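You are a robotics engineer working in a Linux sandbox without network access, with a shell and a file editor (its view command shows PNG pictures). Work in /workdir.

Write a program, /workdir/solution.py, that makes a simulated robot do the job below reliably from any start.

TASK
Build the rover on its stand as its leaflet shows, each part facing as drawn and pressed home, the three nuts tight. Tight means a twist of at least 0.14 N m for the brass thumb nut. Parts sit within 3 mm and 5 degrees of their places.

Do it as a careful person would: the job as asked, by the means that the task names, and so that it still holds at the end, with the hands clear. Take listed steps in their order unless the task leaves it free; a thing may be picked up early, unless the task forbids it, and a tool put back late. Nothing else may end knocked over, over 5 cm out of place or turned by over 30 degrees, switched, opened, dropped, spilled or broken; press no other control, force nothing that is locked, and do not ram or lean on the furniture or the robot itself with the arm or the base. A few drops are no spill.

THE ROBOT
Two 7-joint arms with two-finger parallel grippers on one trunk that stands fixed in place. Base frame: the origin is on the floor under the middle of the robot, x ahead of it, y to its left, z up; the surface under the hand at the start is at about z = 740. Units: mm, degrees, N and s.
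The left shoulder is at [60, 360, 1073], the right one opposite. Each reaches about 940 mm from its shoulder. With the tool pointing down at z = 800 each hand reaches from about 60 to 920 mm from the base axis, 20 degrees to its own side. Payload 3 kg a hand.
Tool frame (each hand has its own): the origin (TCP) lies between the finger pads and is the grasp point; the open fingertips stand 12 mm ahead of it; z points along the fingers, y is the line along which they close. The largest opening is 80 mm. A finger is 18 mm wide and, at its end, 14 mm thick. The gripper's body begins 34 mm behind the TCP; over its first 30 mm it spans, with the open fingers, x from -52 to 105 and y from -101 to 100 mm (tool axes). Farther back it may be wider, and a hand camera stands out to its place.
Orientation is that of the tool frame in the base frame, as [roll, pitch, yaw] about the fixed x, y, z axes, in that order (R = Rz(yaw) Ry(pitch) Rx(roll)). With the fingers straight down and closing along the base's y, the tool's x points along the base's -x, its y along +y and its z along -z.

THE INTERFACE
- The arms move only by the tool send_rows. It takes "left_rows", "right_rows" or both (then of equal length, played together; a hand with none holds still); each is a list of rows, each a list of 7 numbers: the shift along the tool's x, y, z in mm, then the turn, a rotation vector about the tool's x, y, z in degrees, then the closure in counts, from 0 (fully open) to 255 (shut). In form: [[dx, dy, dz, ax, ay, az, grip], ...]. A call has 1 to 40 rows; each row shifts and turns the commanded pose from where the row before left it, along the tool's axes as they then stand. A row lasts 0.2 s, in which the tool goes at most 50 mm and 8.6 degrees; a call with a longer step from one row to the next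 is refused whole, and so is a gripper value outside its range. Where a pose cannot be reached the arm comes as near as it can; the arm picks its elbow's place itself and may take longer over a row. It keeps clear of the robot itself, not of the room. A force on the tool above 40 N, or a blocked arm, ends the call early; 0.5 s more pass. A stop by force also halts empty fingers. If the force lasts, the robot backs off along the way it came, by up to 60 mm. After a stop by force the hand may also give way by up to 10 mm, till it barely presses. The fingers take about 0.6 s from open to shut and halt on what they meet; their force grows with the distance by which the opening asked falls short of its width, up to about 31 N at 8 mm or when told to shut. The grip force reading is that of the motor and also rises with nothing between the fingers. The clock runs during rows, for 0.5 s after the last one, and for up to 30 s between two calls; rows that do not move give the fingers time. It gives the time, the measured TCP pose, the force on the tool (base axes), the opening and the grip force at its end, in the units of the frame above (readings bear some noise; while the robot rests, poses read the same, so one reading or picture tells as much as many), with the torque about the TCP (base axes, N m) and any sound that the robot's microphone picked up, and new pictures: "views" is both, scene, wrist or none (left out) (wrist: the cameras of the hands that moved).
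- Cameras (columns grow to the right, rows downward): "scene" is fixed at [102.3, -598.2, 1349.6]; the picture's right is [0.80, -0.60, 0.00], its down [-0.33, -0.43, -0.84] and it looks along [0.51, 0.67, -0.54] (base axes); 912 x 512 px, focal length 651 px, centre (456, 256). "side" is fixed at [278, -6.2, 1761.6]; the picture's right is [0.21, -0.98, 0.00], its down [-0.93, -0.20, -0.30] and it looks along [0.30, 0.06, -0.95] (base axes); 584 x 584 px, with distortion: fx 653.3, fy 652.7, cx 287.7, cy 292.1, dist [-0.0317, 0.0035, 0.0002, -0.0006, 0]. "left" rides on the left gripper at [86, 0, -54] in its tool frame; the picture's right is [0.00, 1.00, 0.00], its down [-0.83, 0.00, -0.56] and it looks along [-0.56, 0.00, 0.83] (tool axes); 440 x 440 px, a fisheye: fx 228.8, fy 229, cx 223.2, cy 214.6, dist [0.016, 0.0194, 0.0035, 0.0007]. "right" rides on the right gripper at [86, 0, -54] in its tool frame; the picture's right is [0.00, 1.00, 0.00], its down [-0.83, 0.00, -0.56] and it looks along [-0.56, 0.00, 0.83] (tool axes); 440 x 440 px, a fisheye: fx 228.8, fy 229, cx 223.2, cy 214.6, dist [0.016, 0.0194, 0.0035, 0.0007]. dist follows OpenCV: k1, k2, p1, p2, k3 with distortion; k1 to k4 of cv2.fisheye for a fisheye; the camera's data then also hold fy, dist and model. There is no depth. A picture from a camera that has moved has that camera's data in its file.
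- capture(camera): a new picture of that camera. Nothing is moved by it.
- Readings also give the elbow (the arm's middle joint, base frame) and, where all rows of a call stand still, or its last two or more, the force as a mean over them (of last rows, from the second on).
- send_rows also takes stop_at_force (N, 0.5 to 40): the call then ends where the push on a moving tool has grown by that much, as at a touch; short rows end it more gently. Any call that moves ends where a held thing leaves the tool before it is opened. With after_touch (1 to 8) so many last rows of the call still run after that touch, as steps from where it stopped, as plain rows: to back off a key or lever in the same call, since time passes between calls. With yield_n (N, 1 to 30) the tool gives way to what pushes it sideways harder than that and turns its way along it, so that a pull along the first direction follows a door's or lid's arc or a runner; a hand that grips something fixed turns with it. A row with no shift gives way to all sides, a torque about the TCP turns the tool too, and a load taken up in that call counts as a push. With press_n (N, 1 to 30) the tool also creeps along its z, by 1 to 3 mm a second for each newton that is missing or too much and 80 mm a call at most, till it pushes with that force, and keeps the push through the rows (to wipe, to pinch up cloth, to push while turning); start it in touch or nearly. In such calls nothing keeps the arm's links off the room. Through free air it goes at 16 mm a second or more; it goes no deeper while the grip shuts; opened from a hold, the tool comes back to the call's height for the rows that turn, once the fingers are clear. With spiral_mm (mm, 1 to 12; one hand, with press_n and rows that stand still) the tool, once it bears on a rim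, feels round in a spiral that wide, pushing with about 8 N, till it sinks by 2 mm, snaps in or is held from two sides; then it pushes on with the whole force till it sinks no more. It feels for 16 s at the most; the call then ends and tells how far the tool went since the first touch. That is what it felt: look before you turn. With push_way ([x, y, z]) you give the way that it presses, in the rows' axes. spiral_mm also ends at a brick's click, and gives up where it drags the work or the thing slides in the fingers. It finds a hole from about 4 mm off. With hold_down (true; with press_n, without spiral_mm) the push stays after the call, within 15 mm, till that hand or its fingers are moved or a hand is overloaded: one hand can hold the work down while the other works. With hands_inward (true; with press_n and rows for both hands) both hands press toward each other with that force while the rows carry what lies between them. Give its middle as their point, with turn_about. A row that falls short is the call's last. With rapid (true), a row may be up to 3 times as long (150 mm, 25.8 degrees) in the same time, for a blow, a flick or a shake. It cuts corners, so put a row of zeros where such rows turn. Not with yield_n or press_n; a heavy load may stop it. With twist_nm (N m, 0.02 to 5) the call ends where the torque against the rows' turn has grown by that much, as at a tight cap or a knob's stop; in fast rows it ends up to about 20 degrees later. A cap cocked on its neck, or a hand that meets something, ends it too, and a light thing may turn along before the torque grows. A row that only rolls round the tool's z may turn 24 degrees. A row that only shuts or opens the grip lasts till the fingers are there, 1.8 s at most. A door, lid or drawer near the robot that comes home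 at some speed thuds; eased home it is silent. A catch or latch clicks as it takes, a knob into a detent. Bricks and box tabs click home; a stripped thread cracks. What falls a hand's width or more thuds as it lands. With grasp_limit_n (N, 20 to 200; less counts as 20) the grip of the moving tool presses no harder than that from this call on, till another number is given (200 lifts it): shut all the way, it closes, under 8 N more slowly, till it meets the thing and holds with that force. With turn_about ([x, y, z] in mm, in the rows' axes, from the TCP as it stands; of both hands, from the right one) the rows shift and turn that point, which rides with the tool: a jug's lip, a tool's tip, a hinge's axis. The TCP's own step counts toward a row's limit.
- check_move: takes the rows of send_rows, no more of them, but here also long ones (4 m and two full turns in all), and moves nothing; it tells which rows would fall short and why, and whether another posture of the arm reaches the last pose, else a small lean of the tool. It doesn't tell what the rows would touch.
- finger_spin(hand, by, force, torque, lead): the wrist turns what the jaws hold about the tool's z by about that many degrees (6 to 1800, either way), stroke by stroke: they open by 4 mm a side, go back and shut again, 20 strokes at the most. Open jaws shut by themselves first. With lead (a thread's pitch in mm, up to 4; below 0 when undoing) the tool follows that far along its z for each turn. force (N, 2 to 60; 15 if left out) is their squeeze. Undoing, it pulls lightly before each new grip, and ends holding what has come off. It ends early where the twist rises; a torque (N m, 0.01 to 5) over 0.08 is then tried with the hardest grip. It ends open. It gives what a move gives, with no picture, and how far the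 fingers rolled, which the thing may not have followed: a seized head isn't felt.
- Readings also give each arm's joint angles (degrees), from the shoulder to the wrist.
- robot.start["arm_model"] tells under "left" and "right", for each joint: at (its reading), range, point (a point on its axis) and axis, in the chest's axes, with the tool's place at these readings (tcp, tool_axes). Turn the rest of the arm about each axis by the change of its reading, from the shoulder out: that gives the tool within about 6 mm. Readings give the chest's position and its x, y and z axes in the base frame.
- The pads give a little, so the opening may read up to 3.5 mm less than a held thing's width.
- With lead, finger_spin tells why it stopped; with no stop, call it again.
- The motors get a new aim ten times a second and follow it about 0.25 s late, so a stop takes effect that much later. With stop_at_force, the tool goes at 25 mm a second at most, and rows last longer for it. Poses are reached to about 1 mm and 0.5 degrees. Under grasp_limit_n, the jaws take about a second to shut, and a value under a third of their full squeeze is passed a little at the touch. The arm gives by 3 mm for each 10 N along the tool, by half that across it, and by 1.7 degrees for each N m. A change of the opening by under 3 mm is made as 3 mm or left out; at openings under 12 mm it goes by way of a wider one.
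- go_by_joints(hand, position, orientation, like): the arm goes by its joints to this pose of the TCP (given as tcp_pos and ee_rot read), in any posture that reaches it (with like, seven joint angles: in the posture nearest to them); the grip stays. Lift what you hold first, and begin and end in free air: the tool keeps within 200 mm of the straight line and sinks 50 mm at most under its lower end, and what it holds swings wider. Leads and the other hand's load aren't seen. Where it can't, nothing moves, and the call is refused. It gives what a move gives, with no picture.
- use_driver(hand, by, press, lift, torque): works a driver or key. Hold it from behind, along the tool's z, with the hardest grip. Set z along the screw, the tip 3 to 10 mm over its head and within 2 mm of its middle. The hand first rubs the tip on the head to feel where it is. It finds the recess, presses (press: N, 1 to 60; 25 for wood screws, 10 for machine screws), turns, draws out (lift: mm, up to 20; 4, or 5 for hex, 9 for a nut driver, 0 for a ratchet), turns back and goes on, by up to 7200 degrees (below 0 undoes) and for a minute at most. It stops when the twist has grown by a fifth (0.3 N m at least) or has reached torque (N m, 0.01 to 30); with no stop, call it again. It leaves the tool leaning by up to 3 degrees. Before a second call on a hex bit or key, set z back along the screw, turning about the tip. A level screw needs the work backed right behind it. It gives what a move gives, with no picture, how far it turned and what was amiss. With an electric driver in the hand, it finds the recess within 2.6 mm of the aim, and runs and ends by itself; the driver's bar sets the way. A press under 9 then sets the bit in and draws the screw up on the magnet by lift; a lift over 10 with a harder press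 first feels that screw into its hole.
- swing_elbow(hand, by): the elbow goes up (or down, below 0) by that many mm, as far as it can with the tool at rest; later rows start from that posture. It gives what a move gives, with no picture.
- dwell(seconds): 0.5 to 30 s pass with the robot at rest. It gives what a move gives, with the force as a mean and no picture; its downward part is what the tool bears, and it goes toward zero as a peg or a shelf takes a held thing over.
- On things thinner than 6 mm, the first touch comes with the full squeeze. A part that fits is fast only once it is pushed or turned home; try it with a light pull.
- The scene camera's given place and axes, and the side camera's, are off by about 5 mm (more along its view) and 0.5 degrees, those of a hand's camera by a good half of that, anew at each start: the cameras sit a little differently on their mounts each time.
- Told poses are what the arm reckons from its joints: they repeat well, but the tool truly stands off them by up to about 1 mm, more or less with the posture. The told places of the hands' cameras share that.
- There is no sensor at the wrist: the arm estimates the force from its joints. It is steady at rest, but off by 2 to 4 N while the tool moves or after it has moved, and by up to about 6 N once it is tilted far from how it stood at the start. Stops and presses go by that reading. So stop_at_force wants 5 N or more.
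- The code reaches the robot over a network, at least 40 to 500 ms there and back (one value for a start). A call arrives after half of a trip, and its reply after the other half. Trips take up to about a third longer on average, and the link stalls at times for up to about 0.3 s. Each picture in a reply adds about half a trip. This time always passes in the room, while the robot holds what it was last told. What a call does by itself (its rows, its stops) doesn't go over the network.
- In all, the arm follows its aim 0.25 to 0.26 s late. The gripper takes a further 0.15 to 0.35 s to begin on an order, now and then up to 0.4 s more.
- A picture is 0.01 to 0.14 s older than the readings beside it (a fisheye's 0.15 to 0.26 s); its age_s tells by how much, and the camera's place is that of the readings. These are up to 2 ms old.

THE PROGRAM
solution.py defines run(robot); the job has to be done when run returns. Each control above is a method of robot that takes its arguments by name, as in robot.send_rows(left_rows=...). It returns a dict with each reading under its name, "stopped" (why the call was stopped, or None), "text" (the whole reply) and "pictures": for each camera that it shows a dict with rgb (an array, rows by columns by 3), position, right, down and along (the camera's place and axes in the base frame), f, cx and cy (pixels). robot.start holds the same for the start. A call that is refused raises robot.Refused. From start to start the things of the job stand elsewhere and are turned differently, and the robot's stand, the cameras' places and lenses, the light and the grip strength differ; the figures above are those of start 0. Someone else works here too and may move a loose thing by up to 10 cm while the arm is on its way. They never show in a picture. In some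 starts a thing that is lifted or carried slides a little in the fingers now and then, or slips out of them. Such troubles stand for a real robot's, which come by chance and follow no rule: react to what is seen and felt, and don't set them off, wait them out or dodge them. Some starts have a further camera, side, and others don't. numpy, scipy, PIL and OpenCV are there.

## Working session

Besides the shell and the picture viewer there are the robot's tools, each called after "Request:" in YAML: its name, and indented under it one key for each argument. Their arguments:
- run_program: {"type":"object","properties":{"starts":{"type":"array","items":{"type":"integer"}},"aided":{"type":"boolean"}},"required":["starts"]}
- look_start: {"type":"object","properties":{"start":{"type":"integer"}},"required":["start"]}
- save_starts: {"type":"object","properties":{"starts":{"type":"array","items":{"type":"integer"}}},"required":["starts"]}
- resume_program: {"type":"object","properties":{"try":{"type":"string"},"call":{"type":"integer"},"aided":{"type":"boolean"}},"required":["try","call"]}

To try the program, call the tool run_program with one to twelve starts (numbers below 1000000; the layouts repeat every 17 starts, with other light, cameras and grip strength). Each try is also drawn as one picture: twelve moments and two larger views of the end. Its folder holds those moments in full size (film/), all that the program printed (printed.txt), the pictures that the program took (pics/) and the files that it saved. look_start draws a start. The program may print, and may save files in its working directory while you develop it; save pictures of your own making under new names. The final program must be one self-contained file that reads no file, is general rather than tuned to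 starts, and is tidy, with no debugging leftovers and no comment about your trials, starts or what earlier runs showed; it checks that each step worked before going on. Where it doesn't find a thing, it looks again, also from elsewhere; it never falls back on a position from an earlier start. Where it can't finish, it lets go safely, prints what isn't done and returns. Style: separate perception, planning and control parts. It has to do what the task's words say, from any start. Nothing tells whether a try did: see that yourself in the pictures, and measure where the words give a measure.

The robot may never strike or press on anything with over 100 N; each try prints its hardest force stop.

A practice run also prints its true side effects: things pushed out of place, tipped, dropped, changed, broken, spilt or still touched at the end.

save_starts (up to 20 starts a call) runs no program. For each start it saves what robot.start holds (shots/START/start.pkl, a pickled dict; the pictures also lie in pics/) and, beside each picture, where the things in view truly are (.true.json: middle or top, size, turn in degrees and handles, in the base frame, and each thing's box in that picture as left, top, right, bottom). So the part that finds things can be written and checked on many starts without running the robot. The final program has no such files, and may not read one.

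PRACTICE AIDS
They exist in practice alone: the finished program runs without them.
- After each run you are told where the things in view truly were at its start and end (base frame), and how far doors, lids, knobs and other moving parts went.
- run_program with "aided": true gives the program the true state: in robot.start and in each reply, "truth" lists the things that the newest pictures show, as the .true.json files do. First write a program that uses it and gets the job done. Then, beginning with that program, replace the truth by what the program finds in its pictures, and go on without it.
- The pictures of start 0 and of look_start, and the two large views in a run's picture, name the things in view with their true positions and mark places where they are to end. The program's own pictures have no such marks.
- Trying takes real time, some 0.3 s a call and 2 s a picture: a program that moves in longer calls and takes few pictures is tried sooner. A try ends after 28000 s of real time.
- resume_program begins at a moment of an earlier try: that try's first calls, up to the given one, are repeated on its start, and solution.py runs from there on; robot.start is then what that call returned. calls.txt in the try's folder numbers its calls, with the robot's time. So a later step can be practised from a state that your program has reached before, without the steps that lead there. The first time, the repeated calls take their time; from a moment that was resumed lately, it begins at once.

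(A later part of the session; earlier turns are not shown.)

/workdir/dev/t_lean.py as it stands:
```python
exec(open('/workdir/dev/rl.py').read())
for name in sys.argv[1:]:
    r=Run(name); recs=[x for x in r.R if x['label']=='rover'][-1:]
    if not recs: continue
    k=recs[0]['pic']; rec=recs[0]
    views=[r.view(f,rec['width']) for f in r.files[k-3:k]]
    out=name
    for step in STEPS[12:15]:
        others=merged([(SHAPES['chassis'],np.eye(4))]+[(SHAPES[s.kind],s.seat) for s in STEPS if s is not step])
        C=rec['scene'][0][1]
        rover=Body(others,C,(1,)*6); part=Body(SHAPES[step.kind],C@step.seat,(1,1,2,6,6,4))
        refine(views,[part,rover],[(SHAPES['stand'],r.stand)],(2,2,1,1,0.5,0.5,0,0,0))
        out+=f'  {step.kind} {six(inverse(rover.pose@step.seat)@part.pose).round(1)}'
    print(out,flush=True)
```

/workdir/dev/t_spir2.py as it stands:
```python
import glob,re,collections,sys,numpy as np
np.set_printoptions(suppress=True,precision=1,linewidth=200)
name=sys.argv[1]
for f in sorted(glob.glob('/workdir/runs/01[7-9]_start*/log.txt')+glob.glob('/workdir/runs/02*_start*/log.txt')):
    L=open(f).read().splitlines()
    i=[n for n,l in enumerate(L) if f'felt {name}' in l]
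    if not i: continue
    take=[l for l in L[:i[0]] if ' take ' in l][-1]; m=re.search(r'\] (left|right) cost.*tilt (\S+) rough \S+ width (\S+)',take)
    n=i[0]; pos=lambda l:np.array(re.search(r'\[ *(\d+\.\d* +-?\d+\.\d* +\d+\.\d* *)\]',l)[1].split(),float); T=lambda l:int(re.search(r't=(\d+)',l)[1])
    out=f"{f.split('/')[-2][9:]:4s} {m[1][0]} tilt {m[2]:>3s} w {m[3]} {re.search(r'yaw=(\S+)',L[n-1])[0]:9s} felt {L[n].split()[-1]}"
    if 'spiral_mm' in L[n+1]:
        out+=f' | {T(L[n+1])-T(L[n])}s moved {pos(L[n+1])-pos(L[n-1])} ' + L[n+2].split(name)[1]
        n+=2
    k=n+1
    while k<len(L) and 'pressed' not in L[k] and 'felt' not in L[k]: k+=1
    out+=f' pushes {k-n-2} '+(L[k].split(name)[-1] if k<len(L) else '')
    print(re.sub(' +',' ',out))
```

Request:
run_program:
  starts: [203,204,205,206,207,208,209,210,211,212,213,214]

```text
start 203: the program ran to its end; ended at 1521 s after 1059 calls; force stops 0; side effects: none; picture: runs/020_start203/film.png
truly, at the start (base frame, mm): controller deck middle [744.0, 257.0, 750.0], turned -91.0 degrees; spacer sleeve middle [448.0, -89.0, 754.0], turned -75.0 degrees; spacer sleeve middle [667.0, -119.0, 754.0], turned 112.0 degrees; spacer sleeve middle [600.0, -62.0, 754.0], turned 107.0 degrees; yellow gear motor middle [686.0, 356.0, 751.0], turned -101.0 degrees; rover wheel middle [606.0, 195.0, 771.0], turned 0.0 degrees; battery middle [578.0, 321.0, 747.0], turned -85.0 degrees; blue gear motor middle [735.0, -175.0, 751.0], turned -51.0 degrees; rover wheel middle [606.0, -135.0, 771.0], turned -180.0 degrees; battery middle [517.0, 320.0, 747.0], turned -82.0 degrees; brass thumb nut middle [591.0, 140.0, 748.0], turned 161.0 degrees; brass thumb nut middle [734.0, -103.0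, 748.0], turned 87.0 degrees; brass thumb nut middle [642.0, -201.0, 748.0], turned 174.0 degrees; driver module middle [522.0, -17.0, 750.0], turned 39.0 degrees; radio module middle [536.0, -227.0, 760.0], turned 166.0 degrees; range sensor middle [857.0, -185.0, 754.0], turned -70.0 degrees
truly, at the end (base frame, mm): controller deck middle [696.0, 31.0, 808.0], turned -90.0 degrees; spacer sleeve middle [656.0, -10.0, 784.0], turned -97.0 degrees; spacer sleeve middle [656.0, 72.0, 784.0], turned 150.0 degrees; spacer sleeve middle [738.0, 31.0, 784.0], turned 142.0 degrees; yellow gear motor middle [724.0, 69.0, 781.0], turned -90.0 degrees; rover wheel middle [744.0, 94.0, 781.0], turned 180.0 degrees; battery middle [640.0, 31.0, 779.0], turned -90.0 degrees; blue gear motor middle [724.0, -7.0, 781.0], turned -90.0 degrees; rover wheel middle [744.0, -32.0, 781.0], turned 180.0 degrees; battery middle [672.0, 31.0, 779.0], turned -90.0 degrees; brass thumb nut middle [656.0, -10.0, 809.0], turned -172.0 degrees; brass thumb nut middle [738.0, 31.0, 809.0], turned 113.0 degrees; brass thumb nut middle [656.0, 72.0, 809.0], turned -176.0 degrees; driver module middle [708.0, 64.0, 812.0], turned -90.0 degrees; radio module middle [707.0, -2.0, 821.0], turned -90.0 degrees; range sensor middle [651.0, 31.0, 816.0], turned -90.0 degrees
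setback [774] sensor the part isn't between the fingers
setback [908] radio module the part is no longer held firmly enough to go in straight

start 204: the program ran to its end; ended at 1515 s after 993 calls; force stops 0; side effects: none; picture: runs/020_start204/film.png
truly, at the start (base frame, mm): controller deck middle [739.0, 272.0, 750.0], turned -91.0 degrees; spacer sleeve middle [620.0, -192.0, 754.0], turned -126.0 degrees; spacer sleeve middle [525.0, 17.0, 754.0], turned -173.0 degrees; spacer sleeve middle [548.0, 172.0, 754.0], turned 18.0 degrees; yellow gear motor middle [613.0, 308.0, 751.0], turned 98.0 degrees; rover wheel middle [606.0, 195.0, 771.0], turned 0.0 degrees; battery middle [539.0, 302.0, 747.0], turned -74.0 degrees; blue gear motor middle [493.0, -108.0, 751.0], turned -42.0 degrees; rover wheel middle [606.0, -135.0, 771.0], turned -180.0 degrees; battery middle [475.0, 159.0, 747.0], turned -117.0 degrees; brass thumb nut middle [751.0, -111.0, 748.0], turned -59.0 degrees; brass thumb nut middle [491.0, -251.0, 748.0], turned 114.0 degrees; brass thumb nut middle [685.0, -128.0, 748.0], turned -168.0 degrees; driver module middle [757.0, -258.0, 750.0], turned -96.0 degrees; radio module middle [574.0, -77.0, 760.0], turned 115.0 degrees; range sensor middle [518.0, 91.0, 754.0], turned -136.0 degrees
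truly, at the end (base frame, mm): controller deck middle [696.0, 31.0, 808.0], turned -90.0 degrees; spacer sleeve middle [657.0, 72.0, 784.0], turned -111.0 degrees; spacer sleeve middle [738.0, 30.0, 784.0], turned -157.0 degrees; spacer sleeve middle [657.0, -10.0, 784.0], turned 52.0 degrees; yellow gear motor middle [724.0, 69.0, 781.0], turned -90.0 degrees; rover wheel middle [744.0, 94.0, 781.0], turned 180.0 degrees; battery middle [672.0, 31.0, 779.0], turned -90.0 degrees; blue gear motor middle [725.0, -7.0, 781.0], turned -89.0 degrees; rover wheel middle [745.0, -32.0, 781.0], turned -179.0 degrees; battery middle [640.0, 30.0, 779.0], turned -90.0 degrees; brass thumb nut middle [656.0, 71.0, 809.0], turned 44.0 degrees; brass thumb nut middle [657.0, -11.0, 809.0], turned 160.0 degrees; brass thumb nut middle [738.0, 31.0, 809.0], turned -128.0 degrees; driver module middle [708.0, 64.0, 812.0], turned -90.0 degrees; radio module middle [708.0, -2.0, 821.0], turned -89.0 degrees; range sensor middle [651.0, 31.0, 816.0], turned -90.0 degrees

start 205: the program ran to its end; ended at 1397 s after 913 calls; force stops 0; side effects: none; picture: runs/020_start205/film.png
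truly, at the start (base frame, mm): controller deck middle [761.0, 223.0, 750.0], turned -100.0 degrees; spacer sleeve middle [503.0, -288.0, 754.0], turned 176.0 degrees; spacer sleeve middle [550.0, -5.0, 754.0], turned 4.0 degrees; spacer sleeve middle [673.0, -216.0, 754.0], turned 2.0 degrees; yellow gear motor middle [693.0, 110.0, 751.0], turned 1.0 degrees; rover wheel middle [606.0, 145.0, 771.0], turned 0.0 degrees; battery middle [657.0, 275.0, 747.0], turned -79.0 degrees; blue gear motor middle [644.0, -261.0, 751.0], turned 89.0 degrees; rover wheel middle [606.0, -185.0, 771.0], turned -180.0 degrees; battery middle [478.0, 233.0, 747.0], turned -76.0 degrees; brass thumb nut middle [511.0, -236.0, 748.0], turned -13.0 degrees; brass thumb nut middle [468.0, 70.0, 748.0], turned 155.0 degrees; brass thumb nut middle [665.0, -131.0, 748.0], turned 97.0 degrees; driver module middle [737.0, -193.0, 750.0], turned 143.0 degrees; radio module middle [497.0, -63.0, 760.0], turned 65.0 degrees; range sensor middle [840.0, -276.0, 754.0], turned 108.0 degrees
truly, at the end (base frame, mm): controller deck middle [696.0, -19.0, 808.0], turned -90.0 degrees; spacer sleeve middle [656.0, -60.0, 784.0], turned 82.0 degrees; spacer sleeve middle [656.0, 21.0, 784.0], turned -42.0 degrees; spacer sleeve middle [738.0, -19.0, 784.0], turned 38.0 degrees; yellow gear motor middle [724.0, 19.0, 781.0], turned -89.0 degrees; rover wheel middle [743.0, 44.0, 781.0], turned -180.0 degrees; battery middle [640.0, -20.0, 779.0], turned -90.0 degrees; blue gear motor middle [724.0, -57.0, 781.0], turned -89.0 degrees; rover wheel middle [744.0, -82.0, 781.0], turned -180.0 degrees; battery middle [672.0, -20.0, 779.0], turned -89.0 degrees; brass thumb nut middle [656.0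, -61.0, 809.0], turned 58.0 degrees; brass thumb nut middle [738.0, -19.0, 809.0], turned 176.0 degrees; brass thumb nut middle [656.0, 21.0, 809.0], turned 92.0 degrees; driver module middle [708.0, 14.0, 812.0], turned -89.0 degrees; radio module middle [709.0, -52.0, 821.0], turned -89.0 degrees; range sensor middle [651.0, -20.0, 816.0], turned -90.0 degrees

start 206: the program ran to its end; ended at 2147 s after 1218 calls; force stops 0; side effects: none; picture: runs/020_start206/film.png
truly, at the start (base frame, mm): controller deck middle [844.0, 175.0, 750.0], turned 173.0 degrees; spacer sleeve middle [799.0, 83.0, 754.0], turned 176.0 degrees; spacer sleeve middle [641.0, -123.0, 754.0], turned -46.0 degrees; spacer sleeve middle [805.0, -231.0, 754.0], turned -3.0 degrees; yellow gear motor middle [606.0, 165.0, 751.0], turned -86.0 degrees; rover wheel middle [706.0, 145.0, 771.0], turned 0.0 degrees; battery middle [678.0, 252.0, 747.0], turned -101.0 degrees; blue gear motor middle [784.0, -125.0, 751.0], turned 72.0 degrees; rover wheel middle [706.0, -185.0, 771.0], turned -180.0 degrees; battery middle [583.0, 258.0, 747.0], turned -110.0 degrees; brass thumb nut middle [605.0, -235.0, 748.0], turned -30.0 degrees; brass thumb nut middle [615.0, 24.0, 748.0], turned 51.0 degrees; brass thumb nut middle [691.0, 79.0, 748.0], turned -8.0 degrees; driver module middle [870.0, -121.0, 750.0], turned 104.0 degrees; radio module middle [704.0, -132.0, 760.0], turned -136.0 degrees; range sensor middle [829.0, -299.0, 754.0], turned -139.0 degrees
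truly, at the end (base frame, mm): controller deck middle [795.0, -19.0, 808.0], turned -89.0 degrees; spacer sleeve middle [756.0, 22.0, 784.0], turned 152.0 degrees; spacer sleeve middle [838.0, -19.0, 784.0], turned 69.0 degrees; spacer sleeve middle [756.0, -60.0, 784.0], turned 63.0 degrees; yellow gear motor middle [824.0, 19.0, 781.0], turned -89.0 degrees; rover wheel middle [843.0, 44.0, 781.0], turned -179.0 degrees; battery middle [740.0, -20.0, 779.0], turned -89.0 degrees; blue gear motor middle [824.0, -57.0, 781.0], turned -90.0 degrees; rover wheel middle [844.0, -82.0, 781.0], turned 0.0 degrees; battery middle [772.0, -19.0, 779.0], turned -89.0 degrees; brass thumb nut middle [838.0, -19.0, 809.0], turned -170.0 degrees; brass thumb nut middle [756.0, 21.0, 809.0], turned 29.0 degrees; brass thumb nut middle [756.0, -61.0, 809.0], turned -18.0 degrees; driver module middle [807.0, 14.0, 812.0], turned -90.0 degrees; radio module middle [808.0, -52.0, 821.0], turned -90.0 degrees; range sensor middle [750.0, -19.0, 816.0], turned -89.0 degrees

start 207: the program ran to its end; ended at 1685 s after 1051 calls; force stops 0; side effects: none; picture: runs/020_start207/film.png
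truly, at the start (base frame, mm): controller deck middle [766.0, 197.0, 750.0], turned 109.0 degrees; spacer sleeve middle [539.0, -133.0, 754.0], turned -3.0 degrees; spacer sleeve middle [594.0, -91.0, 754.0], turned -38.0 degrees; spacer sleeve middle [723.0, -154.0, 754.0], turned 165.0 degrees; yellow gear motor middle [637.0, 233.0, 751.0], turned -78.0 degrees; rover wheel middle [656.0, 95.0, 771.0], turned 0.0 degrees; battery middle [664.0, 155.0, 747.0], turned -73.0 degrees; blue gear motor middle [575.0, -12.0, 751.0], turned -152.0 degrees; rover wheel middle [656.0, -235.0, 771.0], turned -180.0 degrees; battery middle [551.0, 195.0, 747.0], turned -97.0 degrees; brass thumb nut middle [556.0, 79.0, 748.0], turned 156.0 degrees; brass thumb nut middle [524.0, -192.0, 748.0], turned -92.0 degrees; brass thumb nut middle [678.0, -330.0, 748.0], turned -107.0 degrees; driver module middle [768.0, -202.0, 750.0], turned 128.0 degrees; radio module middle [799.0, -326.0, 760.0], turned 70.0 degrees; range sensor middle [769.0, 77.0, 754.0], turned -89.0 degrees
truly, at the end (base frame, mm): controller deck middle [747.0, -69.0, 808.0], turned -90.0 degrees; spacer sleeve middle [789.0, -70.0, 784.0], turned 133.0 degrees; spacer sleeve middle [707.0, -28.0, 784.0], turned -65.0 degrees; spacer sleeve middle [707.0, -110.0, 784.0], turned 159.0 degrees; yellow gear motor middle [774.0, -31.0, 781.0], turned -90.0 degrees; rover wheel middle [794.0, -6.0, 781.0], turned -180.0 degrees; battery middle [722.0, -69.0, 779.0], turned -90.0 degrees; blue gear motor middle [775.0, -107.0, 781.0], turned -90.0 degrees; rover wheel middle [795.0, -132.0, 781.0], turned 180.0 degrees; battery middle [691.0, -69.0, 779.0], turned -90.0 degrees; brass thumb nut middle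 [788.0, -69.0, 809.0], turned 161.0 degrees; brass thumb nut middle [707.0, -110.0, 809.0], turned -38.0 degrees; brass thumb nut middle [706.0, -28.0, 809.0], turned -88.0 degrees; driver module middle [759.0, -36.0, 812.0], turned -90.0 degrees; radio module middle [759.0, -103.0, 821.0], turned -90.0 degrees; range sensor middle [701.0, -69.0, 816.0], turned -90.0 degrees
setback [192] yellow motor the part slipped out of the fingers
setback [254] blue motor the part slipped out of the fingers

start 208: the program ran to its end; ended at 1628 s after 928 calls; force stops 0; side effects: none; picture: runs/020_start208/film.png
truly, at the start (base frame, mm): controller deck middle [746.0, 104.0, 750.0], turned -93.0 degrees; spacer sleeve middle [559.0, -194.0, 754.0], turned 42.0 degrees; spacer sleeve middle [758.0, 4.0, 754.0], turned -19.0 degrees; spacer sleeve middle [600.0, -226.0, 754.0], turned 104.0 degrees; yellow gear motor middle [621.0, 145.0, 751.0], turned -86.0 degrees; rover wheel middle [606.0, 45.0, 771.0], turned 0.0 degrees; battery middle [534.0, 177.0, 747.0], turned -106.0 degrees; blue gear motor middle [764.0, -274.0, 751.0], turned -132.0 degrees; rover wheel middle [606.0, -285.0, 771.0], turned -180.0 degrees; battery middle [472.0, 27.0, 747.0], turned -118.0 degrees; brass thumb nut middle [661.0, -231.0, 748.0], turned -120.0 degrees; brass thumb nut middle [563.0, -367.0, 748.0], turned 174.0 degrees; brass thumb nut middle [540.0, -68.0, 748.0], turned 34.0 degrees; driver module middle [771.0, -377.0, 750.0], turned -169.0 degrees; radio module middle [493.0, -311.0, 760.0], turned -162.0 degrees; range sensor middle [536.0, -232.0, 754.0], turned 11.0 degrees
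truly, at the end (base frame, mm): controller deck middle [697.0, -119.0, 808.0], turned -90.0 degrees; spacer sleeve middle [739.0, -119.0, 784.0], turned 29.0 degrees; spacer sleeve middle [657.0, -160.0, 784.0], turned 34.0 degrees; spacer sleeve middle [656.0, -79.0, 784.0], turned 134.0 degrees; rover wheel middle [743.0, -56.0, 781.0], turned 3.0 degrees; battery middle [672.0, -120.0, 779.0], turned -89.0 degrees; blue gear motor middle [725.0, -157.0, 781.0], turned -89.0 degrees; rover wheel middle [745.0, -182.0, 781.0], turned 1.0 degrees; battery middle [640.0, -120.0, 779.0], turned -89.0 degrees; brass thumb nut middle [656.0, -79.0, 809.0], turned -141.0 degrees; brass thumb nut middle [657.0, -161.0, 809.0], turned 4.0 degrees; brass thumb nut middle [738.0, -119.0, 809.0], turned 52.0 degrees; driver module middle [708.0, -86.0, 812.0], turned -89.0 degrees; radio module middle [708.0, -152.0, 821.0], turned -89.0 degrees; range sensor middle [651.0, -119.0, 816.0], turned -90.0 degrees; bumper middle [609.0, -120.0, 779.0], turned -89.0 degrees
setback [460] left nut the part slipped out of the fingers

start 209: the program ran to its end; ended at 1822 s after 968 calls; force stops 0; side effects: none; picture: runs/020_start209/film.png
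truly, at the start (base frame, mm): controller deck middle [790.0, 195.0, 750.0], turned 132.0 degrees; spacer sleeve middle [793.0, -157.0, 754.0], turned 127.0 degrees; spacer sleeve middle [554.0, -69.0, 754.0], turned -155.0 degrees; spacer sleeve middle [634.0, 36.0, 754.0], turned 171.0 degrees; yellow gear motor middle [695.0, 34.0, 751.0], turned -108.0 degrees; rover wheel middle [656.0, 95.0, 771.0], turned 0.0 degrees; battery middle [607.0, 177.0, 747.0], turned -117.0 degrees; blue gear motor middle [822.0, -338.0, 751.0], turned -80.0 degrees; rover wheel middle [656.0, -235.0, 771.0], turned -180.0 degrees; battery middle [532.0, 172.0, 747.0], turned -109.0 degrees; brass thumb nut middle [590.0, -240.0, 748.0], turned 28.0 degrees; brass thumb nut middle [546.0, 63.0, 748.0], turned 73.0 degrees; brass thumb nut middle [500.0, -122.0, 748.0], turned -57.0 degrees; driver module middle [631.0, -173.0, 750.0], turned 106.0 degrees; radio module middle [654.0, -334.0, 760.0], turned -20.0 degrees; range sensor middle [848.0, 24.0, 754.0], turned 108.0 degrees
truly, at the end (base frame, mm): controller deck middle [746.0, -69.0, 808.0], turned -89.0 degrees; spacer sleeve middle [706.0, -111.0, 784.0], turned 95.0 degrees; spacer sleeve middle [706.0, -29.0, 784.0], turned -179.0 degrees; spacer sleeve middle [789.0, -69.0, 784.0], turned 143.0 degrees; yellow gear motor middle [774.0, -31.0, 781.0], turned -90.0 degrees; rover wheel middle [794.0, -6.0, 781.0], turned -180.0 degrees; battery middle [690.0, -70.0, 779.0], turned -90.0 degrees; blue gear motor middle [775.0, -107.0, 781.0], turned -90.0 degrees; rover wheel middle [795.0, -132.0, 781.0], turned 179.0 degrees; battery middle [722.0, -70.0, 779.0], turned -90.0 degrees; brass thumb nut middle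 [707.0, -111.0, 809.0], turned -44.0 degrees; brass thumb nut middle [788.0, -69.0, 809.0], turned 42.0 degrees; brass thumb nut middle [706.0, -29.0, 809.0], turned -144.0 degrees; driver module middle [758.0, -36.0, 812.0], turned -90.0 degrees; radio module middle [759.0, -102.0, 821.0], turned -89.0 degrees; range sensor middle [701.0, -70.0, 816.0], turned -89.0 degrees

start 210: the program ran to its end; ended at 1632 s after 1042 calls; force stops 0; side effects: none; picture: runs/020_start210/film.png
truly, at the start (base frame, mm): controller deck middle [741.0, 200.0, 750.0], turned -140.0 degrees; spacer sleeve middle [537.0, -214.0, 754.0], turned 58.0 degrees; spacer sleeve middle [800.0, 18.0, 754.0], turned -117.0 degrees; spacer sleeve middle [609.0, -167.0, 754.0], turned 175.0 degrees; yellow gear motor middle [598.0, 245.0, 751.0], turned 167.0 degrees; rover wheel middle [606.0, 95.0, 771.0], turned 0.0 degrees; battery middle [525.0, 78.0, 747.0], turned -114.0 degrees; blue gear motor middle [486.0, -283.0, 751.0], turned -24.0 degrees; rover wheel middle [606.0, -235.0, 771.0], turned -180.0 degrees; battery middle [542.0, 232.0, 747.0], turned -116.0 degrees; brass thumb nut middle [463.0, 7.0, 748.0], turned -112.0 degrees; brass thumb nut middle [725.0, -261.0, 748.0], turned 8.0 degrees; brass thumb nut middle [903.0, -361.0, 748.0], turned -57.0 degrees; driver module middle [693.0, -198.0, 750.0], turned 85.0 degrees; radio module middle [715.0, -360.0, 760.0], turned -152.0 degrees; range sensor middle [683.0, 57.0, 754.0], turned 128.0 degrees
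truly, at the end (base frame, mm): controller deck middle [696.0, -69.0, 808.0], turned -90.0 degrees; spacer sleeve middle [656.0, -28.0, 784.0], turned 125.0 degrees; spacer sleeve middle [656.0, -110.0, 784.0], turned 149.0 degrees; spacer sleeve middle [738.0, -69.0, 784.0], turned 178.0 degrees; yellow gear motor middle [724.0, -31.0, 781.0], turned -89.0 degrees; rover wheel middle [743.0, -6.0, 781.0], turned 1.0 degrees; battery middle [640.0, -70.0, 779.0], turned -89.0 degrees; blue gear motor middle [725.0, -107.0, 781.0], turned -89.0 degrees; rover wheel middle [745.0, -132.0, 781.0], turned -179.0 degrees; battery middle [672.0, -70.0, 779.0], turned -89.0 degrees; brass thumb nut middle [656.0, -29.0, 809.0], turned -162.0 degrees; brass thumb nut middle [738.0, -69.0, 809.0], turned 22.0 degrees; brass thumb nut middle [657.0, -111.0, 809.0], turned -1.0 degrees; driver module middle [708.0, -36.0, 812.0], turned -90.0 degrees; radio module middle [708.0, -102.0, 821.0], turned -89.0 degrees; range sensor middle [651.0, -69.0, 816.0], turned -89.0 degrees
setback [119] rear battery the part has slid too far in the fingers

start 211: the program ran to its end; ended at 1784 s after 977 calls; force stops 0; side effects: none; picture: runs/020_start211/film.png
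truly, at the start (base frame, mm): controller deck middle [799.0, 138.0, 750.0], turned 176.0 degrees; spacer sleeve middle [573.0, -308.0, 754.0], turned -154.0 degrees; spacer sleeve middle [661.0, 245.0, 754.0], turned 59.0 degrees; spacer sleeve middle [818.0, -250.0, 754.0], turned 103.0 degrees; yellow gear motor middle [595.0, 236.0, 751.0], turned 102.0 degrees; rover wheel middle [656.0, 95.0, 771.0], turned 0.0 degrees; battery middle [594.0, 103.0, 747.0], turned -106.0 degrees; blue gear motor middle [548.0, -222.0, 751.0], turned -89.0 degrees; rover wheel middle [656.0, -235.0, 771.0], turned -180.0 degrees; battery middle [527.0, 54.0, 747.0], turned -116.0 degrees; brass thumb nut middle [639.0, -367.0, 748.0], turned 134.0 degrees; brass thumb nut middle [855.0, -216.0, 748.0], turned -12.0 degrees; brass thumb nut middle [743.0, -241.0, 748.0], turned 11.0 degrees; driver module middle [860.0, -157.0, 750.0], turned 156.0 degrees; radio module middle [906.0, -328.0, 760.0], turned -83.0 degrees; range sensor middle [620.0, -181.0, 754.0], turned 16.0 degrees
truly, at the end (base frame, mm): controller deck middle [746.0, -69.0, 808.0], turned -90.0 degrees; spacer sleeve middle [707.0, -110.0, 784.0], turned -96.0 degrees; spacer sleeve middle [706.0, -28.0, 784.0], turned -54.0 degrees; spacer sleeve middle [789.0, -69.0, 784.0], turned 120.0 degrees; yellow gear motor middle [774.0, -31.0, 781.0], turned -89.0 degrees; rover wheel middle [794.0, -6.0, 781.0], turned -180.0 degrees; battery middle [722.0, -70.0, 779.0], turned -89.0 degrees; blue gear motor middle [774.0, -107.0, 781.0], turned -90.0 degrees; rover wheel middle [794.0, -132.0, 781.0], turned 7.0 degrees; battery middle [690.0, -70.0, 779.0], turned -89.0 degrees; brass thumb nut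 middle [788.0, -69.0, 809.0], turned 71.0 degrees; brass thumb nut middle [706.0, -111.0, 809.0], turned 68.0 degrees; brass thumb nut middle [706.0, -29.0, 809.0], turned 61.0 degrees; driver module middle [758.0, -36.0, 812.0], turned -90.0 degrees; radio module middle [758.0, -102.0, 821.0], turned -89.0 degrees; range sensor middle [701.0, -69.0, 816.0], turned -90.0 degrees

start 212: the program ran to its end; ended at 1880 s after 1290 calls; force stops 0; side effects: none; picture: runs/020_start212/film.png
truly, at the start (base frame, mm): controller deck middle [720.0, 247.0, 750.0], turned 91.0 degrees; spacer sleeve middle [788.0, -67.0, 754.0], turned 44.0 degrees; spacer sleeve middle [500.0, 322.0, 754.0], turned 6.0 degrees; spacer sleeve middle [617.0, 141.0, 754.0], turned -35.0 degrees; yellow gear motor middle [760.0, 132.0, 751.0], turned -47.0 degrees; rover wheel middle [606.0, 195.0, 771.0], turned 0.0 degrees; battery middle [541.0, 301.0, 747.0], turned -113.0 degrees; blue gear motor middle [508.0, -47.0, 751.0], turned -156.0 degrees; rover wheel middle [606.0, -135.0, 771.0], turned -180.0 degrees; battery middle [501.0, 173.0, 747.0], turned -99.0 degrees; brass thumb nut middle [584.0, -212.0, 748.0], turned -29.0 degrees; brass thumb nut middle [525.0, -210.0, 748.0], turned 6.0 degrees; brass thumb nut middle [793.0, -249.0, 748.0], turned -159.0 degrees; driver module middle [497.0, 50.0, 750.0], turned 89.0 degrees; radio module middle [713.0, -163.0, 760.0], turned -112.0 degrees; range sensor middle [872.0, -250.0, 754.0], turned 41.0 degrees
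truly, at the end (base frame, mm): controller deck middle [696.0, 31.0, 808.0], turned -90.0 degrees; spacer sleeve middle [656.0, 72.0, 784.0], turned 143.0 degrees; spacer sleeve middle [656.0, -11.0, 784.0], turned -73.0 degrees; spacer sleeve middle [738.0, 31.0, 784.0], turned -46.0 degrees; yellow gear motor middle [724.0, 69.0, 781.0], turned -89.0 degrees; rover wheel middle [743.0, 94.0, 781.0], turned -179.0 degrees; battery middle [640.0, 30.0, 779.0], turned -89.0 degrees; blue gear motor middle [725.0, -7.0, 781.0], turned -90.0 degrees; rover wheel middle [745.0, -32.0, 781.0], turned -180.0 degrees; battery middle [672.0, 30.0, 779.0], turned -89.0 degrees; brass thumb nut middle [738.0, 31.0, 809.0], turned -81.0 degrees; brass thumb nut middle [656.0, 71.0, 809.0], turned 46.0 degrees; brass thumb nut middle [657.0, -11.0, 809.0], turned -27.0 degrees; driver module middle [708.0, 64.0, 812.0], turned -89.0 degrees; radio module middle [708.0, -2.0, 821.0], turned -89.0 degrees; range sensor middle [651.0, 31.0, 816.0], turned -90.0 degrees
setback [328] rear nut the part isn't where it was
setback [343] rear nut the part has moved
setback [357] rear nut the part slipped out of the fingers
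setback [495] rear nut the part has moved
setback [513] rear nut the part slipped out of the fingers
setback [979] sensor the part is no longer held firmly enough to go in straight
setback [1130] radio module the part doesn't go in

start 213: the program ran to its end; ended at 1799 s after 1140 calls; force stops 0; side effects: none; picture: runs/020_start213/film.png
truly, at the start (base frame, mm): controller deck middle [825.0, 315.0, 750.0], turned 91.0 degrees; spacer sleeve middle [653.0, -211.0, 754.0], turned 83.0 degrees; spacer sleeve middle [736.0, 335.0, 754.0], turned -98.0 degrees; spacer sleeve middle [599.0, -74.0, 754.0], turned -107.0 degrees; yellow gear motor middle [828.0, 180.0, 751.0], turned 12.0 degrees; rover wheel middle [706.0, 195.0, 771.0], turned 0.0 degrees; battery middle [634.0, 282.0, 747.0], turned -103.0 degrees; blue gear motor middle [566.0, 134.0, 751.0], turned 161.0 degrees; rover wheel middle [706.0, -135.0, 771.0], turned -180.0 degrees; battery middle [585.0, 249.0, 747.0], turned -85.0 degrees; brass thumb nut middle [739.0, 126.0, 748.0], turned -150.0 degrees; brass thumb nut middle [630.0, -149.0, 748.0], turned 150.0 degrees; brass thumb nut middle [607.0, 25.0, 748.0], turned -137.0 degrees; driver module middle [879.0, 193.0, 750.0], turned -162.0 degrees; radio module middle [644.0, -78.0, 760.0], turned -45.0 degrees; range sensor middle [712.0, -62.0, 754.0], turned -113.0 degrees
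truly, at the end (base frame, mm): controller deck middle [796.0, 31.0, 808.0], turned -90.0 degrees; spacer sleeve middle [757.0, -10.0, 784.0], turned 132.0 degrees; spacer sleeve middle [838.0, 31.0, 784.0], turned 108.0 degrees; spacer sleeve middle [756.0, 71.0, 784.0], turned -148.0 degrees; yellow gear motor middle [824.0, 69.0, 781.0], turned -90.0 degrees; rover wheel middle [844.0, 94.0, 781.0], turned -180.0 degrees; battery middle [740.0, 30.0, 779.0], turned -89.0 degrees; blue gear motor middle [824.0, -7.0, 781.0], turned -90.0 degrees; rover wheel middle [845.0, -32.0, 781.0], turned 0.0 degrees; battery middle [772.0, 31.0, 779.0], turned -89.0 degrees; brass thumb nut middle [756.0, -11.0, 809.0], turned -128.0 degrees; brass thumb nut middle [838.0, 31.0, 809.0], turned 125.0 degrees; brass thumb nut middle [756.0, 71.0, 809.0], turned -173.0 degrees; driver module middle [808.0, 64.0, 812.0], turned -89.0 degrees; radio module middle [808.0, -2.0, 821.0], turned -88.0 degrees; range sensor middle [751.0, 31.0, 816.0], turned -89.0 degrees

start 214: the program ran to its end; ended at 1814 s after 1014 calls; force stops 0; side effects: none; picture: runs/020_start214/film.png
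truly, at the start (base frame, mm): controller deck middle [775.0, 157.0, 750.0], turned -67.0 degrees; spacer sleeve middle [595.0, -119.0, 754.0], turned -53.0 degrees; spacer sleeve middle [518.0, -203.0, 754.0], turned 86.0 degrees; spacer sleeve middle [644.0, -270.0, 754.0], turned 118.0 degrees; yellow gear motor middle [552.0, 149.0, 751.0], turned 178.0 degrees; rover wheel middle [656.0, 145.0, 771.0], turned 0.0 degrees; battery middle [630.0, 202.0, 747.0], turned -87.0 degrees; blue gear motor middle [729.0, -130.0, 751.0], turned -99.0 degrees; rover wheel middle [656.0, -185.0, 771.0], turned -180.0 degrees; battery middle [592.0, 275.0, 747.0], turned -104.0 degrees; brass thumb nut middle [517.0, 25.0, 748.0], turned -144.0 degrees; brass thumb nut middle [500.0, -50.0, 748.0], turned 61.0 degrees; brass thumb nut middle [549.0, -59.0, 748.0], turned 89.0 degrees; driver module middle [647.0, 88.0, 750.0], turned 85.0 degrees; radio module middle [736.0, -248.0, 760.0], turned 146.0 degrees; range sensor middle [824.0, -247.0, 754.0], turned -16.0 degrees
truly, at the end (base frame, mm): controller deck middle [746.0, -19.0, 808.0], turned -90.0 degrees; spacer sleeve middle [706.0, 21.0, 784.0], turned -77.0 degrees; spacer sleeve middle [788.0, -19.0, 784.0], turned -145.0 degrees; spacer sleeve middle [707.0, -61.0, 784.0], turned 172.0 degrees; yellow gear motor middle [774.0, 19.0, 781.0], turned -90.0 degrees; rover wheel middle [794.0, 44.0, 781.0], turned 1.0 degrees; battery middle [690.0, -20.0, 779.0], turned -89.0 degrees; blue gear motor middle [775.0, -57.0, 781.0], turned -90.0 degrees; rover wheel middle [795.0, -82.0, 781.0], turned 180.0 degrees; battery middle [722.0, -20.0, 779.0], turned -89.0 degrees; brass thumb nut middle [788.0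, -19.0, 809.0], turned 110.0 degrees; brass thumb nut middle [707.0, -61.0, 809.0], turned -12.0 degrees; brass thumb nut middle [706.0, 21.0, 809.0], turned 59.0 degrees; driver module middle [758.0, 14.0, 812.0], turned -89.0 degrees; radio module middle [758.0, -52.0, 821.0], turned -89.0 degrees; range sensor middle [701.0, -20.0, 816.0], turned -90.0 degrees
setback [155] yellow motor the part isn't between the fingers
setback [159] yellow motor the part isn't where it was
```

```bash
cd /workdir; (python3 dev/t_lean.py $(ls runs | grep -E '^020_' | head -6) > /tmp/lean_a.txt 2>&1 &) ; python3 dev/t_lean.py $(ls runs | grep -E '^020_' | tail -6) > /tmp/lean_b.txt 2>&1; sleep 5; cat /tmp/lean_a.txt /tmp/lean_b.txt; for s in 212 203; do grep -E 'felt|spiral |pressed|slide|SETBACK|take ' runs/020_start$s/log.txt | awk '/take sensor/{f=1} /take wheel/{f=0} f' | cut -c1-150; echo; done; ls runs/020_start212/film
```

```text
020_start203  sensor [-1.   0.7  1.1  0.1  1.6 -0.1]  driver [-0.2 -0.1  1.6  0.2  0.4 -0.6]  radio [-0.2  0.1  0.6  0.5 -0.6  0.2]
020_start204  sensor [-0.8  0.8  0.9  1.   1.2 -0.4]  driver [ 0.1 -0.2  1.3 -0.   0.4 -0.5]  radio [-0.2  0.1  0.3  0.1 -0.3  0.3]
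020_start205  sensor [-0.6  0.5  1.3  0.9  0.4  0.2]  driver [-0.1  0.2  2.4  0.4  0.4  0.3]  radio [0.2 0.2 1.3 0.6 0.2 1. ]
020_start206  sensor [-0.8  0.6  1.6  1.3  0.6  0.5]  driver [-0.7 -0.   1.  -0.1  0.9 -0.1]  radio [-0.6  0.4  0.4  0.7  0.4 -0.2]
020_start207  sensor [-0.6  0.5  0.9 -0.3  0.7 -0.2]  driver [ 0.2 -0.3  1.1 -0.7  0.3 -0.4]  radio [-0.2  0.2  1.   3.7  0.3  0.1]
020_start208  sensor [-0.1  0.5  1.4  0.8  0.6 -0.2]  driver [-0.1 -0.1  0.9  0.1  1.1  0.6]  radio [-0.4  0.6  0.7  0.7 -1.2  0.2]
020_start209  sensor [-0.9  0.3  0.6  1.1  1.7  0.7]  driver [-0.4 -0.1  1.7 -0.1  0.4 -0.1]  radio [0.1 0.3 0.8 0.5 0.6 0.2]
020_start210  sensor [-0.8  0.5  1.8  0.5  1.   0.2]  driver [-0.2  0.   1.8  0.2  0.8 -0.3]  radio [-0.3  0.3  0.8  0.6  0.1  0.1]
020_start211  sensor [-0.9  0.4  1.6  0.7  1.3 -0.1]  driver [-0.   0.   1.5  0.3  0.5 -0.2]  radio [-0.3  0.3  1.   1.1 -0.1  1.2]
020_start212  sensor [-1.2  0.6  2.4  0.   1.  -0.2]  driver [ 0.1  0.3  2.9  0.2  0.8 -0.2]  radio [-0.  -0.5  1.7  0.1 -0.7  0.3]
020_start213  sensor [-0.4  0.8  1.2  0.8  0.6  0.8]  driver [-0.1 -0.1  0.8  0.3  0.7  0.3]  radio [-0.2  0.4  0.4  0.9 -1.9  1.2]
020_start214  sensor [-1.   0.7  2.1  0.9  0.7 -0.1]  driver [0.3 0.4 1.7 0.1 0.4 0.5]  radio [-0.2 -0.2  1.7 -0.  -0.9  0.4]
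[913 t=1347] take sensor [ 873.9 -250.3  740. ] right cost 5.0 tilt -12 rough False width 13.4 pick 3.0 open 63 place 1.2 [698.  46.   9. -39.] [ 510.
[962 t=1432] take sensor [512.1 -38.7 740. ] left cost 0.4 tilt 0 rough False width 13.4 pick 0.2 open 29 place 0.2 [ 525.   28.    0. -139.] [590.  4
[979 t=1454]   slide [ 0.5  3.5 -1.5] score 0.48414743 width 12.50 12.80
[979 t=1454] SETBACK the part is no longer held firmly enough to go in straight
[1010 t=1497] take sensor [708.4 232.  740. ] left cost 0.2 tilt 0 rough False width 13.4 pick 0.0 open 29 place 0.2 [582.  36.   0. -33.] [590.  43. 
[1029 t=1517]   slide [0. 0. 0.] score 0.56489426 width 12.80 12.80
[1035 t=1525]   felt sensor 5.23
[1036 t=1533]   spiral sensor 1.64 lateral [ 0.3 -1.8  1.6] False
[1040 t=1538]   pressed sensor 0.34 True
[1049 t=1551] take driver [496.   49.6 740. ] right cost 3.1 tilt 0 rough False width 21.8 pick 0.1 open 38 place 1.4 [517.  26.   0.  44.] [ 693.   6
[1067 t=1575]   slide [0.3 2.  3. ] score 0.46572468 width 20.60 20.90
[1074 t=1584]   felt driver module 2.30
[1078 t=1589]   pressed driver module 0.57 True
[1082 t=1593] take radio [ 713.1 -163.   740. ] right cost 2.9 tilt 0 rough False width 21.8 pick 0.2 open 38 place 1.1 [ 609.   39.    0. -141.] [ 66
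[1099 t=1610]   slide [0. 0. 0.] score 0.5673189 width 20.90 20.90
[1106 t=1619]   felt radio module 7.28
[1107 t=1624]   spiral radio module 6.41 lateral [-1.3 -1.2  6.4] False
[1110 t=1626]   slide [0. 0. 0.] score 0.58002216 width 20.90 20.90
[1117 t=1634]   felt radio module 6.08
[1118 t=1641]   spiral radio module 7.80 lateral [-1.2 -2.3  7.8] False
[1121 t=1642]   slide [-0.3 -0.4  0. ] score 0.5784456 width 20.90 20.90
[1128 t=1651]   felt radio module 6.50
[1129 t=1656]   spiral radio module 6.17 lateral [-1.6 -0.6  6.2] False
[1130 t=1657] SETBACK the part doesn't go in
[1162 t=1704] take radio [509.   30.7 740. ] right cost 1.2 tilt 6 rough False width 33.7 pick 0.2 open 50 place 0.9 [522.  28.  13.  74.] [665.  57. 
[1179 t=1728]   slide [0. 0. 0.] score 0.6515542 width 33.10 33.10
[1186 t=1737]   felt radio module 6.80
[1187 t=1743]   spiral radio module 0.19 lateral [0.  0.1 0.2] True
[1189 t=1745]   pressed radio module 0.19 True

[763 t=1094] take sensor [ 858.7 -186.3  740. ] right cost 9.3 tilt -18 rough True width 20.0 pick 6.2 open 78 place 0.1 [709.  61.  21. -96.] [ 560. 
[774 t=1108] SETBACK the part isn't between the fingers
[774 t=1108] take sensor [ 858.6 -183.4  740. ] right cost 10.0 tilt 18 rough True width 20.0 pick 6.7 open 78 place 0.3 [710.  61.  21.  84.] [560.  
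[824 t=1195] take sensor [509.1 101.8 740. ] right cost 0.3 tilt 0 rough False width 13.4 pick 0.1 open 29 place 0.2 [565.  33.   0. -74.] [622.  47. 
[840 t=1213]   slide [0. 0. 0.] score 0.6344882 width 13.00 13.00
[846 t=1221]   felt sensor 6.26
[847 t=1234]   spiral sensor 1.56 lateral [-1.1  1.1  1.6] False
[850 t=1238]   pressed sensor 0.46 True
[856 t=1249] take driver [522.5 -16.  740. ] left cost 1.2 tilt 0 rough False width 33.7 pick 0.3 open 50 place 0.9 [520.  27.   0.  79.] [627.  47.  
[875 t=1272]   slide [0. 0. 0.] score 0.66020906 width 32.80 32.80
[882 t=1281]   felt driver module 5.71
[883 t=1291]   spiral driver module 1.60 lateral [-0.8 -0.8  1.6] False
[887 t=1296]   pressed driver module 0.30 True
[891 t=1300] take radio [ 535.5 -227.3  740. ] left cost 3.1 tilt 0 rough False width 33.7 pick 2.2 open 50 place 0.9 [ 677.   51.    0. -143.] [656. 
[908 t=1322]   slide [-1.2  2.5 -6. ] score 0.55255425 width 32.80 33.10
[908 t=1322] SETBACK the part is no longer held firmly enough to go in straight
[927 t=1348] take radio [509.1 102.2 740. ] left cost 1.0 tilt 6 rough False width 33.7 pick 0.0 open 50 place 0.9 [463.  27.   3. -12.] [668.  57.   
[944 t=1372]   slide [0. 0. 0.] score 0.6752879 width 33.10 33.10
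[951 t=1380]   felt radio module 6.72
[952 t=1386]   spiral radio module 3.41 lateral [-1.1 -0.3  3.4] False
[955 t=1389]   pressed radio module 0.01 True

00_0s.png
01_51s.png
02_134s.png
03_187s.png
04_289s.png
05_446s.png
06_692s.png
07_899s.png
08_1108s.png
09_1295s.png
10_1596s.png
11_1880s.png
```

View /workdir/runs/020_start212/film.png

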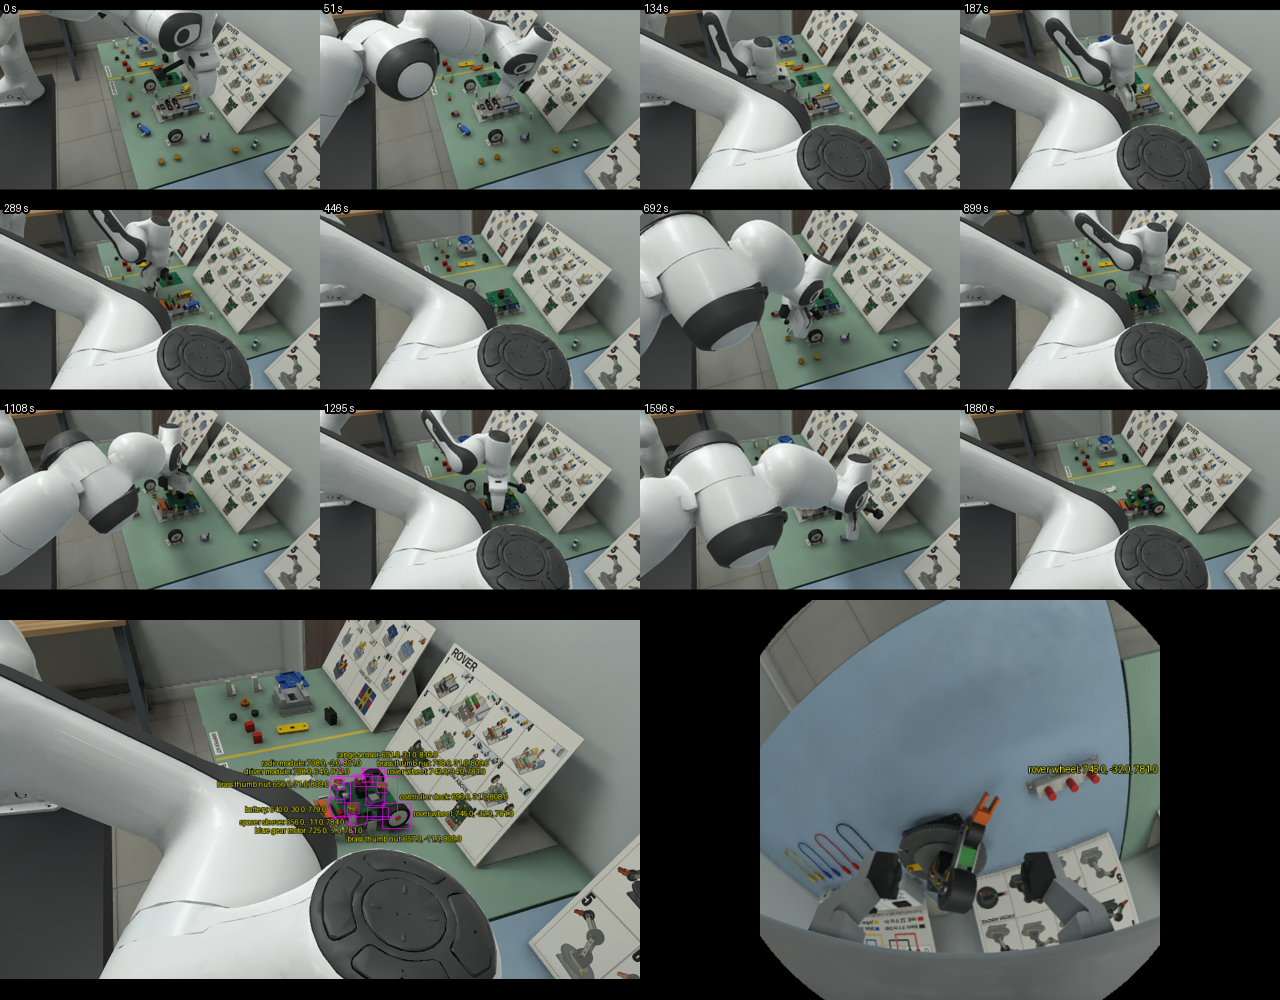

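```bash
cd /workdir && for r in 020_start207 019_start200; do grep -E -B3 -A9 'felt radio' runs/$r/log.txt | sed 's/ q \[[^]]*\]//' | cut -c1-150; echo; done; python3 dev/t_spir2.py "radio module" | tail -12
```

```text
[950 t=1531]    . r n=2  [ 764.5 -103.   826.2] yaw=-0 err=0.3/0.1 w=21.0 F [ 1.2 -3.1  2.3] T [0.21, 0.26, 0.25] 
[951 t=1533]    . r n=5 {'stop_at_force': 7} [ 764.  -102.7  824.9] yaw=-0 err=11.2/0.1 w=21.0 F [ 2.1 -2.2  2.7] T [0.23, 0.34, 0.26] stopped in row 
[952 t=1534]    . r n=4 {'stop_at_force': 7} [ 765. -103.  825.] yaw=-0 err=11.3/0.1 w=21.0 F [ 1.1 -1.3  2.1] T [0.09, 0.23, 0.19] stopped in row 2 (
[952 t=1534]   felt radio module 8.28
[953 t=1542]    . r n=3 {'press_n': 14, 'spiral_mm': 3.5} [ 762.8 -103.1  816.9] yaw=-0 err=8.4/1.1 w=21.0 F [ 1.5 -1.3  5.2] T [0.08, 0.18, 0.27] sto
[953 t=1542]   spiral radio module 0.27 lateral [-2.2  0.2  0.3] True
[954 t=1543]    . r n=3  [ 762.8 -103.1  816.8] yaw=-0 err=5.1/0.1 w=21.0 F [-2.2 -2.9 13.2] T [0.04, 0.33, 0.28] 
[955 t=1545]    . r n=3  [ 762.8 -103.1  816.9] yaw=-0 err=0.1/0.0 w=21.0 F [ 1.7 -1.2  4.4] T [0.09, 0.21, 0.25] 
[955 t=1545]   pressed radio module 0.27 True
[956 t=1546]    . r n=2  [ 762.8 -103.1  816.8] yaw=-0 err=0.0/0.0 w=26.0 F [ 0.9 -2.2  3.3] T [0.2, 0.16, 0.21] 
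[957 t=1548]    . r n=5  [ 763.2 -103.6  876.4] yaw=-0 err=0.7/0.1 w=26.0 F [ 0.4 -1.   1.3] T [0.08, 0.17, 0.15] 
[958 t=1549]    . r n=1  [ 763.1 -103.5  876.1] yaw=-0 err=0.8/0.0 w=26.0 F [ 0.6 -1.3  1.5] T [0.14, 0.19, 0.12] 
[959 t=1549] seat radio module 0.94 [ 0.7 -1.3  1.2] rover [-1.4  0.4  0.3 -0.1  0.2 -0.3]

[859 t=1373]    . r n=2  [714.1  -2.7 825.5] yaw=-180 err=0.7/0.3 w=20.8 F [ 1.2 -0.5  0.4] T [0.0, 0.21, 0.19] 
[860 t=1375]    . r n=5 {'stop_at_force': 7} [715.   -2.3 822.5] yaw=-180 err=9.2/0.4 w=20.8 F [ 2.1 -0.5  2.7] T [-0.17, 0.22, 0.1] stopped in row 5 
[861 t=1376]    . r n=4 {'stop_at_force': 7} [715.   -2.3 822.5] yaw=-180 err=9.2/0.3 w=20.8 F [ 2.2 -0.4  2.7] T [-0.16, 0.41, 0.27] stopped in row 4
[861 t=1376]   felt radio module 6.29
[862 t=1389]    . r n=3 {'press_n': 14, 'spiral_mm': 3.5} [716.   -1.3 820.2] yaw=-180 err=2.7/0.6 w=20.8 F [ 2.1 -0.7  2. ] T [-0.01, 0.37, 0.28] sto
[862 t=1389]   spiral radio module 4.02 lateral [1.4 1.7 4. ] False
[863 t=1390]    . r n=3  [716.1  -1.3 820.2] yaw=-180 err=5.2/0.0 w=20.8 F [-0.8 -2.9  9. ] T [-0.04, 0.44, 0.29] 
[864 t=1392]    . r n=3  [716.1  -1.3 816.2] yaw=-180 err=6.0/0.1 w=20.8 F [ 0.5 -2.6 10.1] T [-0.07, 0.52, 0.38]  heard: snap
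[865 t=1393]    . r n=3  [716.2  -1.3 816.3] yaw=-180 err=0.2/0.1 w=20.8 F [ 1.  -2.1  0.9] T [-0.05, 0.37, 0.35] 
[865 t=1393]   pressed radio module 0.13 True
[866 t=1394]    . r n=2  [716.5  -0.5 816.1] yaw=-180 err=0.9/0.1 w=25.9 F [2.  0.6 0.4] T [-0.19, 0.22, 0.31] 
[867 t=1396]    . r n=5  [716.4  -0.7 876.3] yaw=-180 err=0.6/0.1 w=25.9 F [ 0.4  0.9 -0.9] T [0.0, 0.02, 0.07] 
[868 t=1397]    . r n=1  [716.3  -0.6 876.1] yaw=-180 err=0.7/0.1 w=25.9 F [ 0.4  1.  -0.8] T [0.03, 0.02, 0.06] 

203 l tilt 6 w 33.7 yaw=90 felt 6.72 | 6s moved [-1.3 0.1 -3.3] 3.41 lateral [-1.1 -0.3 3.4] False pushes 2 0.01 True
204 r tilt 0 w 33.7 yaw=-90 felt 6.82 | 9s moved [-0.9 0.4 -2.8] 4.01 lateral [-1.3 1.7 4. ] False pushes 2 0.01 True
205 l tilt 0 w 21.8 yaw=-0 felt 4.40 | 7s moved [ 1.4 -0.4 -0.4] 4.05 lateral [ 1.5 -0.1 4. ] False pushes 2 -0.06 True
206 r tilt -18 w 33.7 yaw=-90 felt 6.89 | 5s moved [-1. -0.6 -1.7] 5.23 lateral [-0.5 -0.4 5.2] False pushes 10 6.39
207 r tilt 0 w 21.8 yaw=-0 felt 8.28 | 8s moved [-2.2 -0.1 -8.1] 0.27 lateral [-2.2 0.2 0.3] True pushes 1 0.27 True
208 r tilt 6 w 33.7 yaw=-89 felt 5.89 | 6s moved [-1.6 1.9 0.4] 6.30 lateral [-1.6 1.6 6.3] False pushes 10 6.75
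209 r tilt -12 w 33.7 yaw=-90 felt 4.81 | 7s moved [ 0.9 1.1 -0.8] 4.00 lateral [0.7 1.6 4. ] False pushes 2 0.30 True
210 r tilt 0 w 33.7 yaw=-90 felt 6.70 | 9s moved [ 0.3 0.6 -3. ] 3.70 lateral [-0. 1.6 3.7] False pushes 2 -0.30 True
211 r tilt 0 w 33.7 yaw=-90 felt 6.70 | 12s moved [-0.8 -0.1 -6.6] 0.11 lateral [-1. 0.8 0.1] True pushes 1 0.11 True
212 r tilt 0 w 21.8 yaw=0 felt 7.28 | 5s moved [-1.3 -0.7 -0.8] 6.41 lateral [-1.3 -1.2 6.4] False pushes 10 6.08
213 r tilt -24 w 33.7 yaw=-90 felt 6.49 | 7s moved [-1.1 -1.2 -6.4] 0.11 lateral [-0.8 -0.5 0.1] True pushes 1 0.11 True
214 r tilt 6 w 33.7 yaw=-90 felt 5.00 | 8s moved [-1. 0.1 -0.4] 4.59 lateral [-0.6 0.7 4.6] False pushes 2 -0.01 True
```

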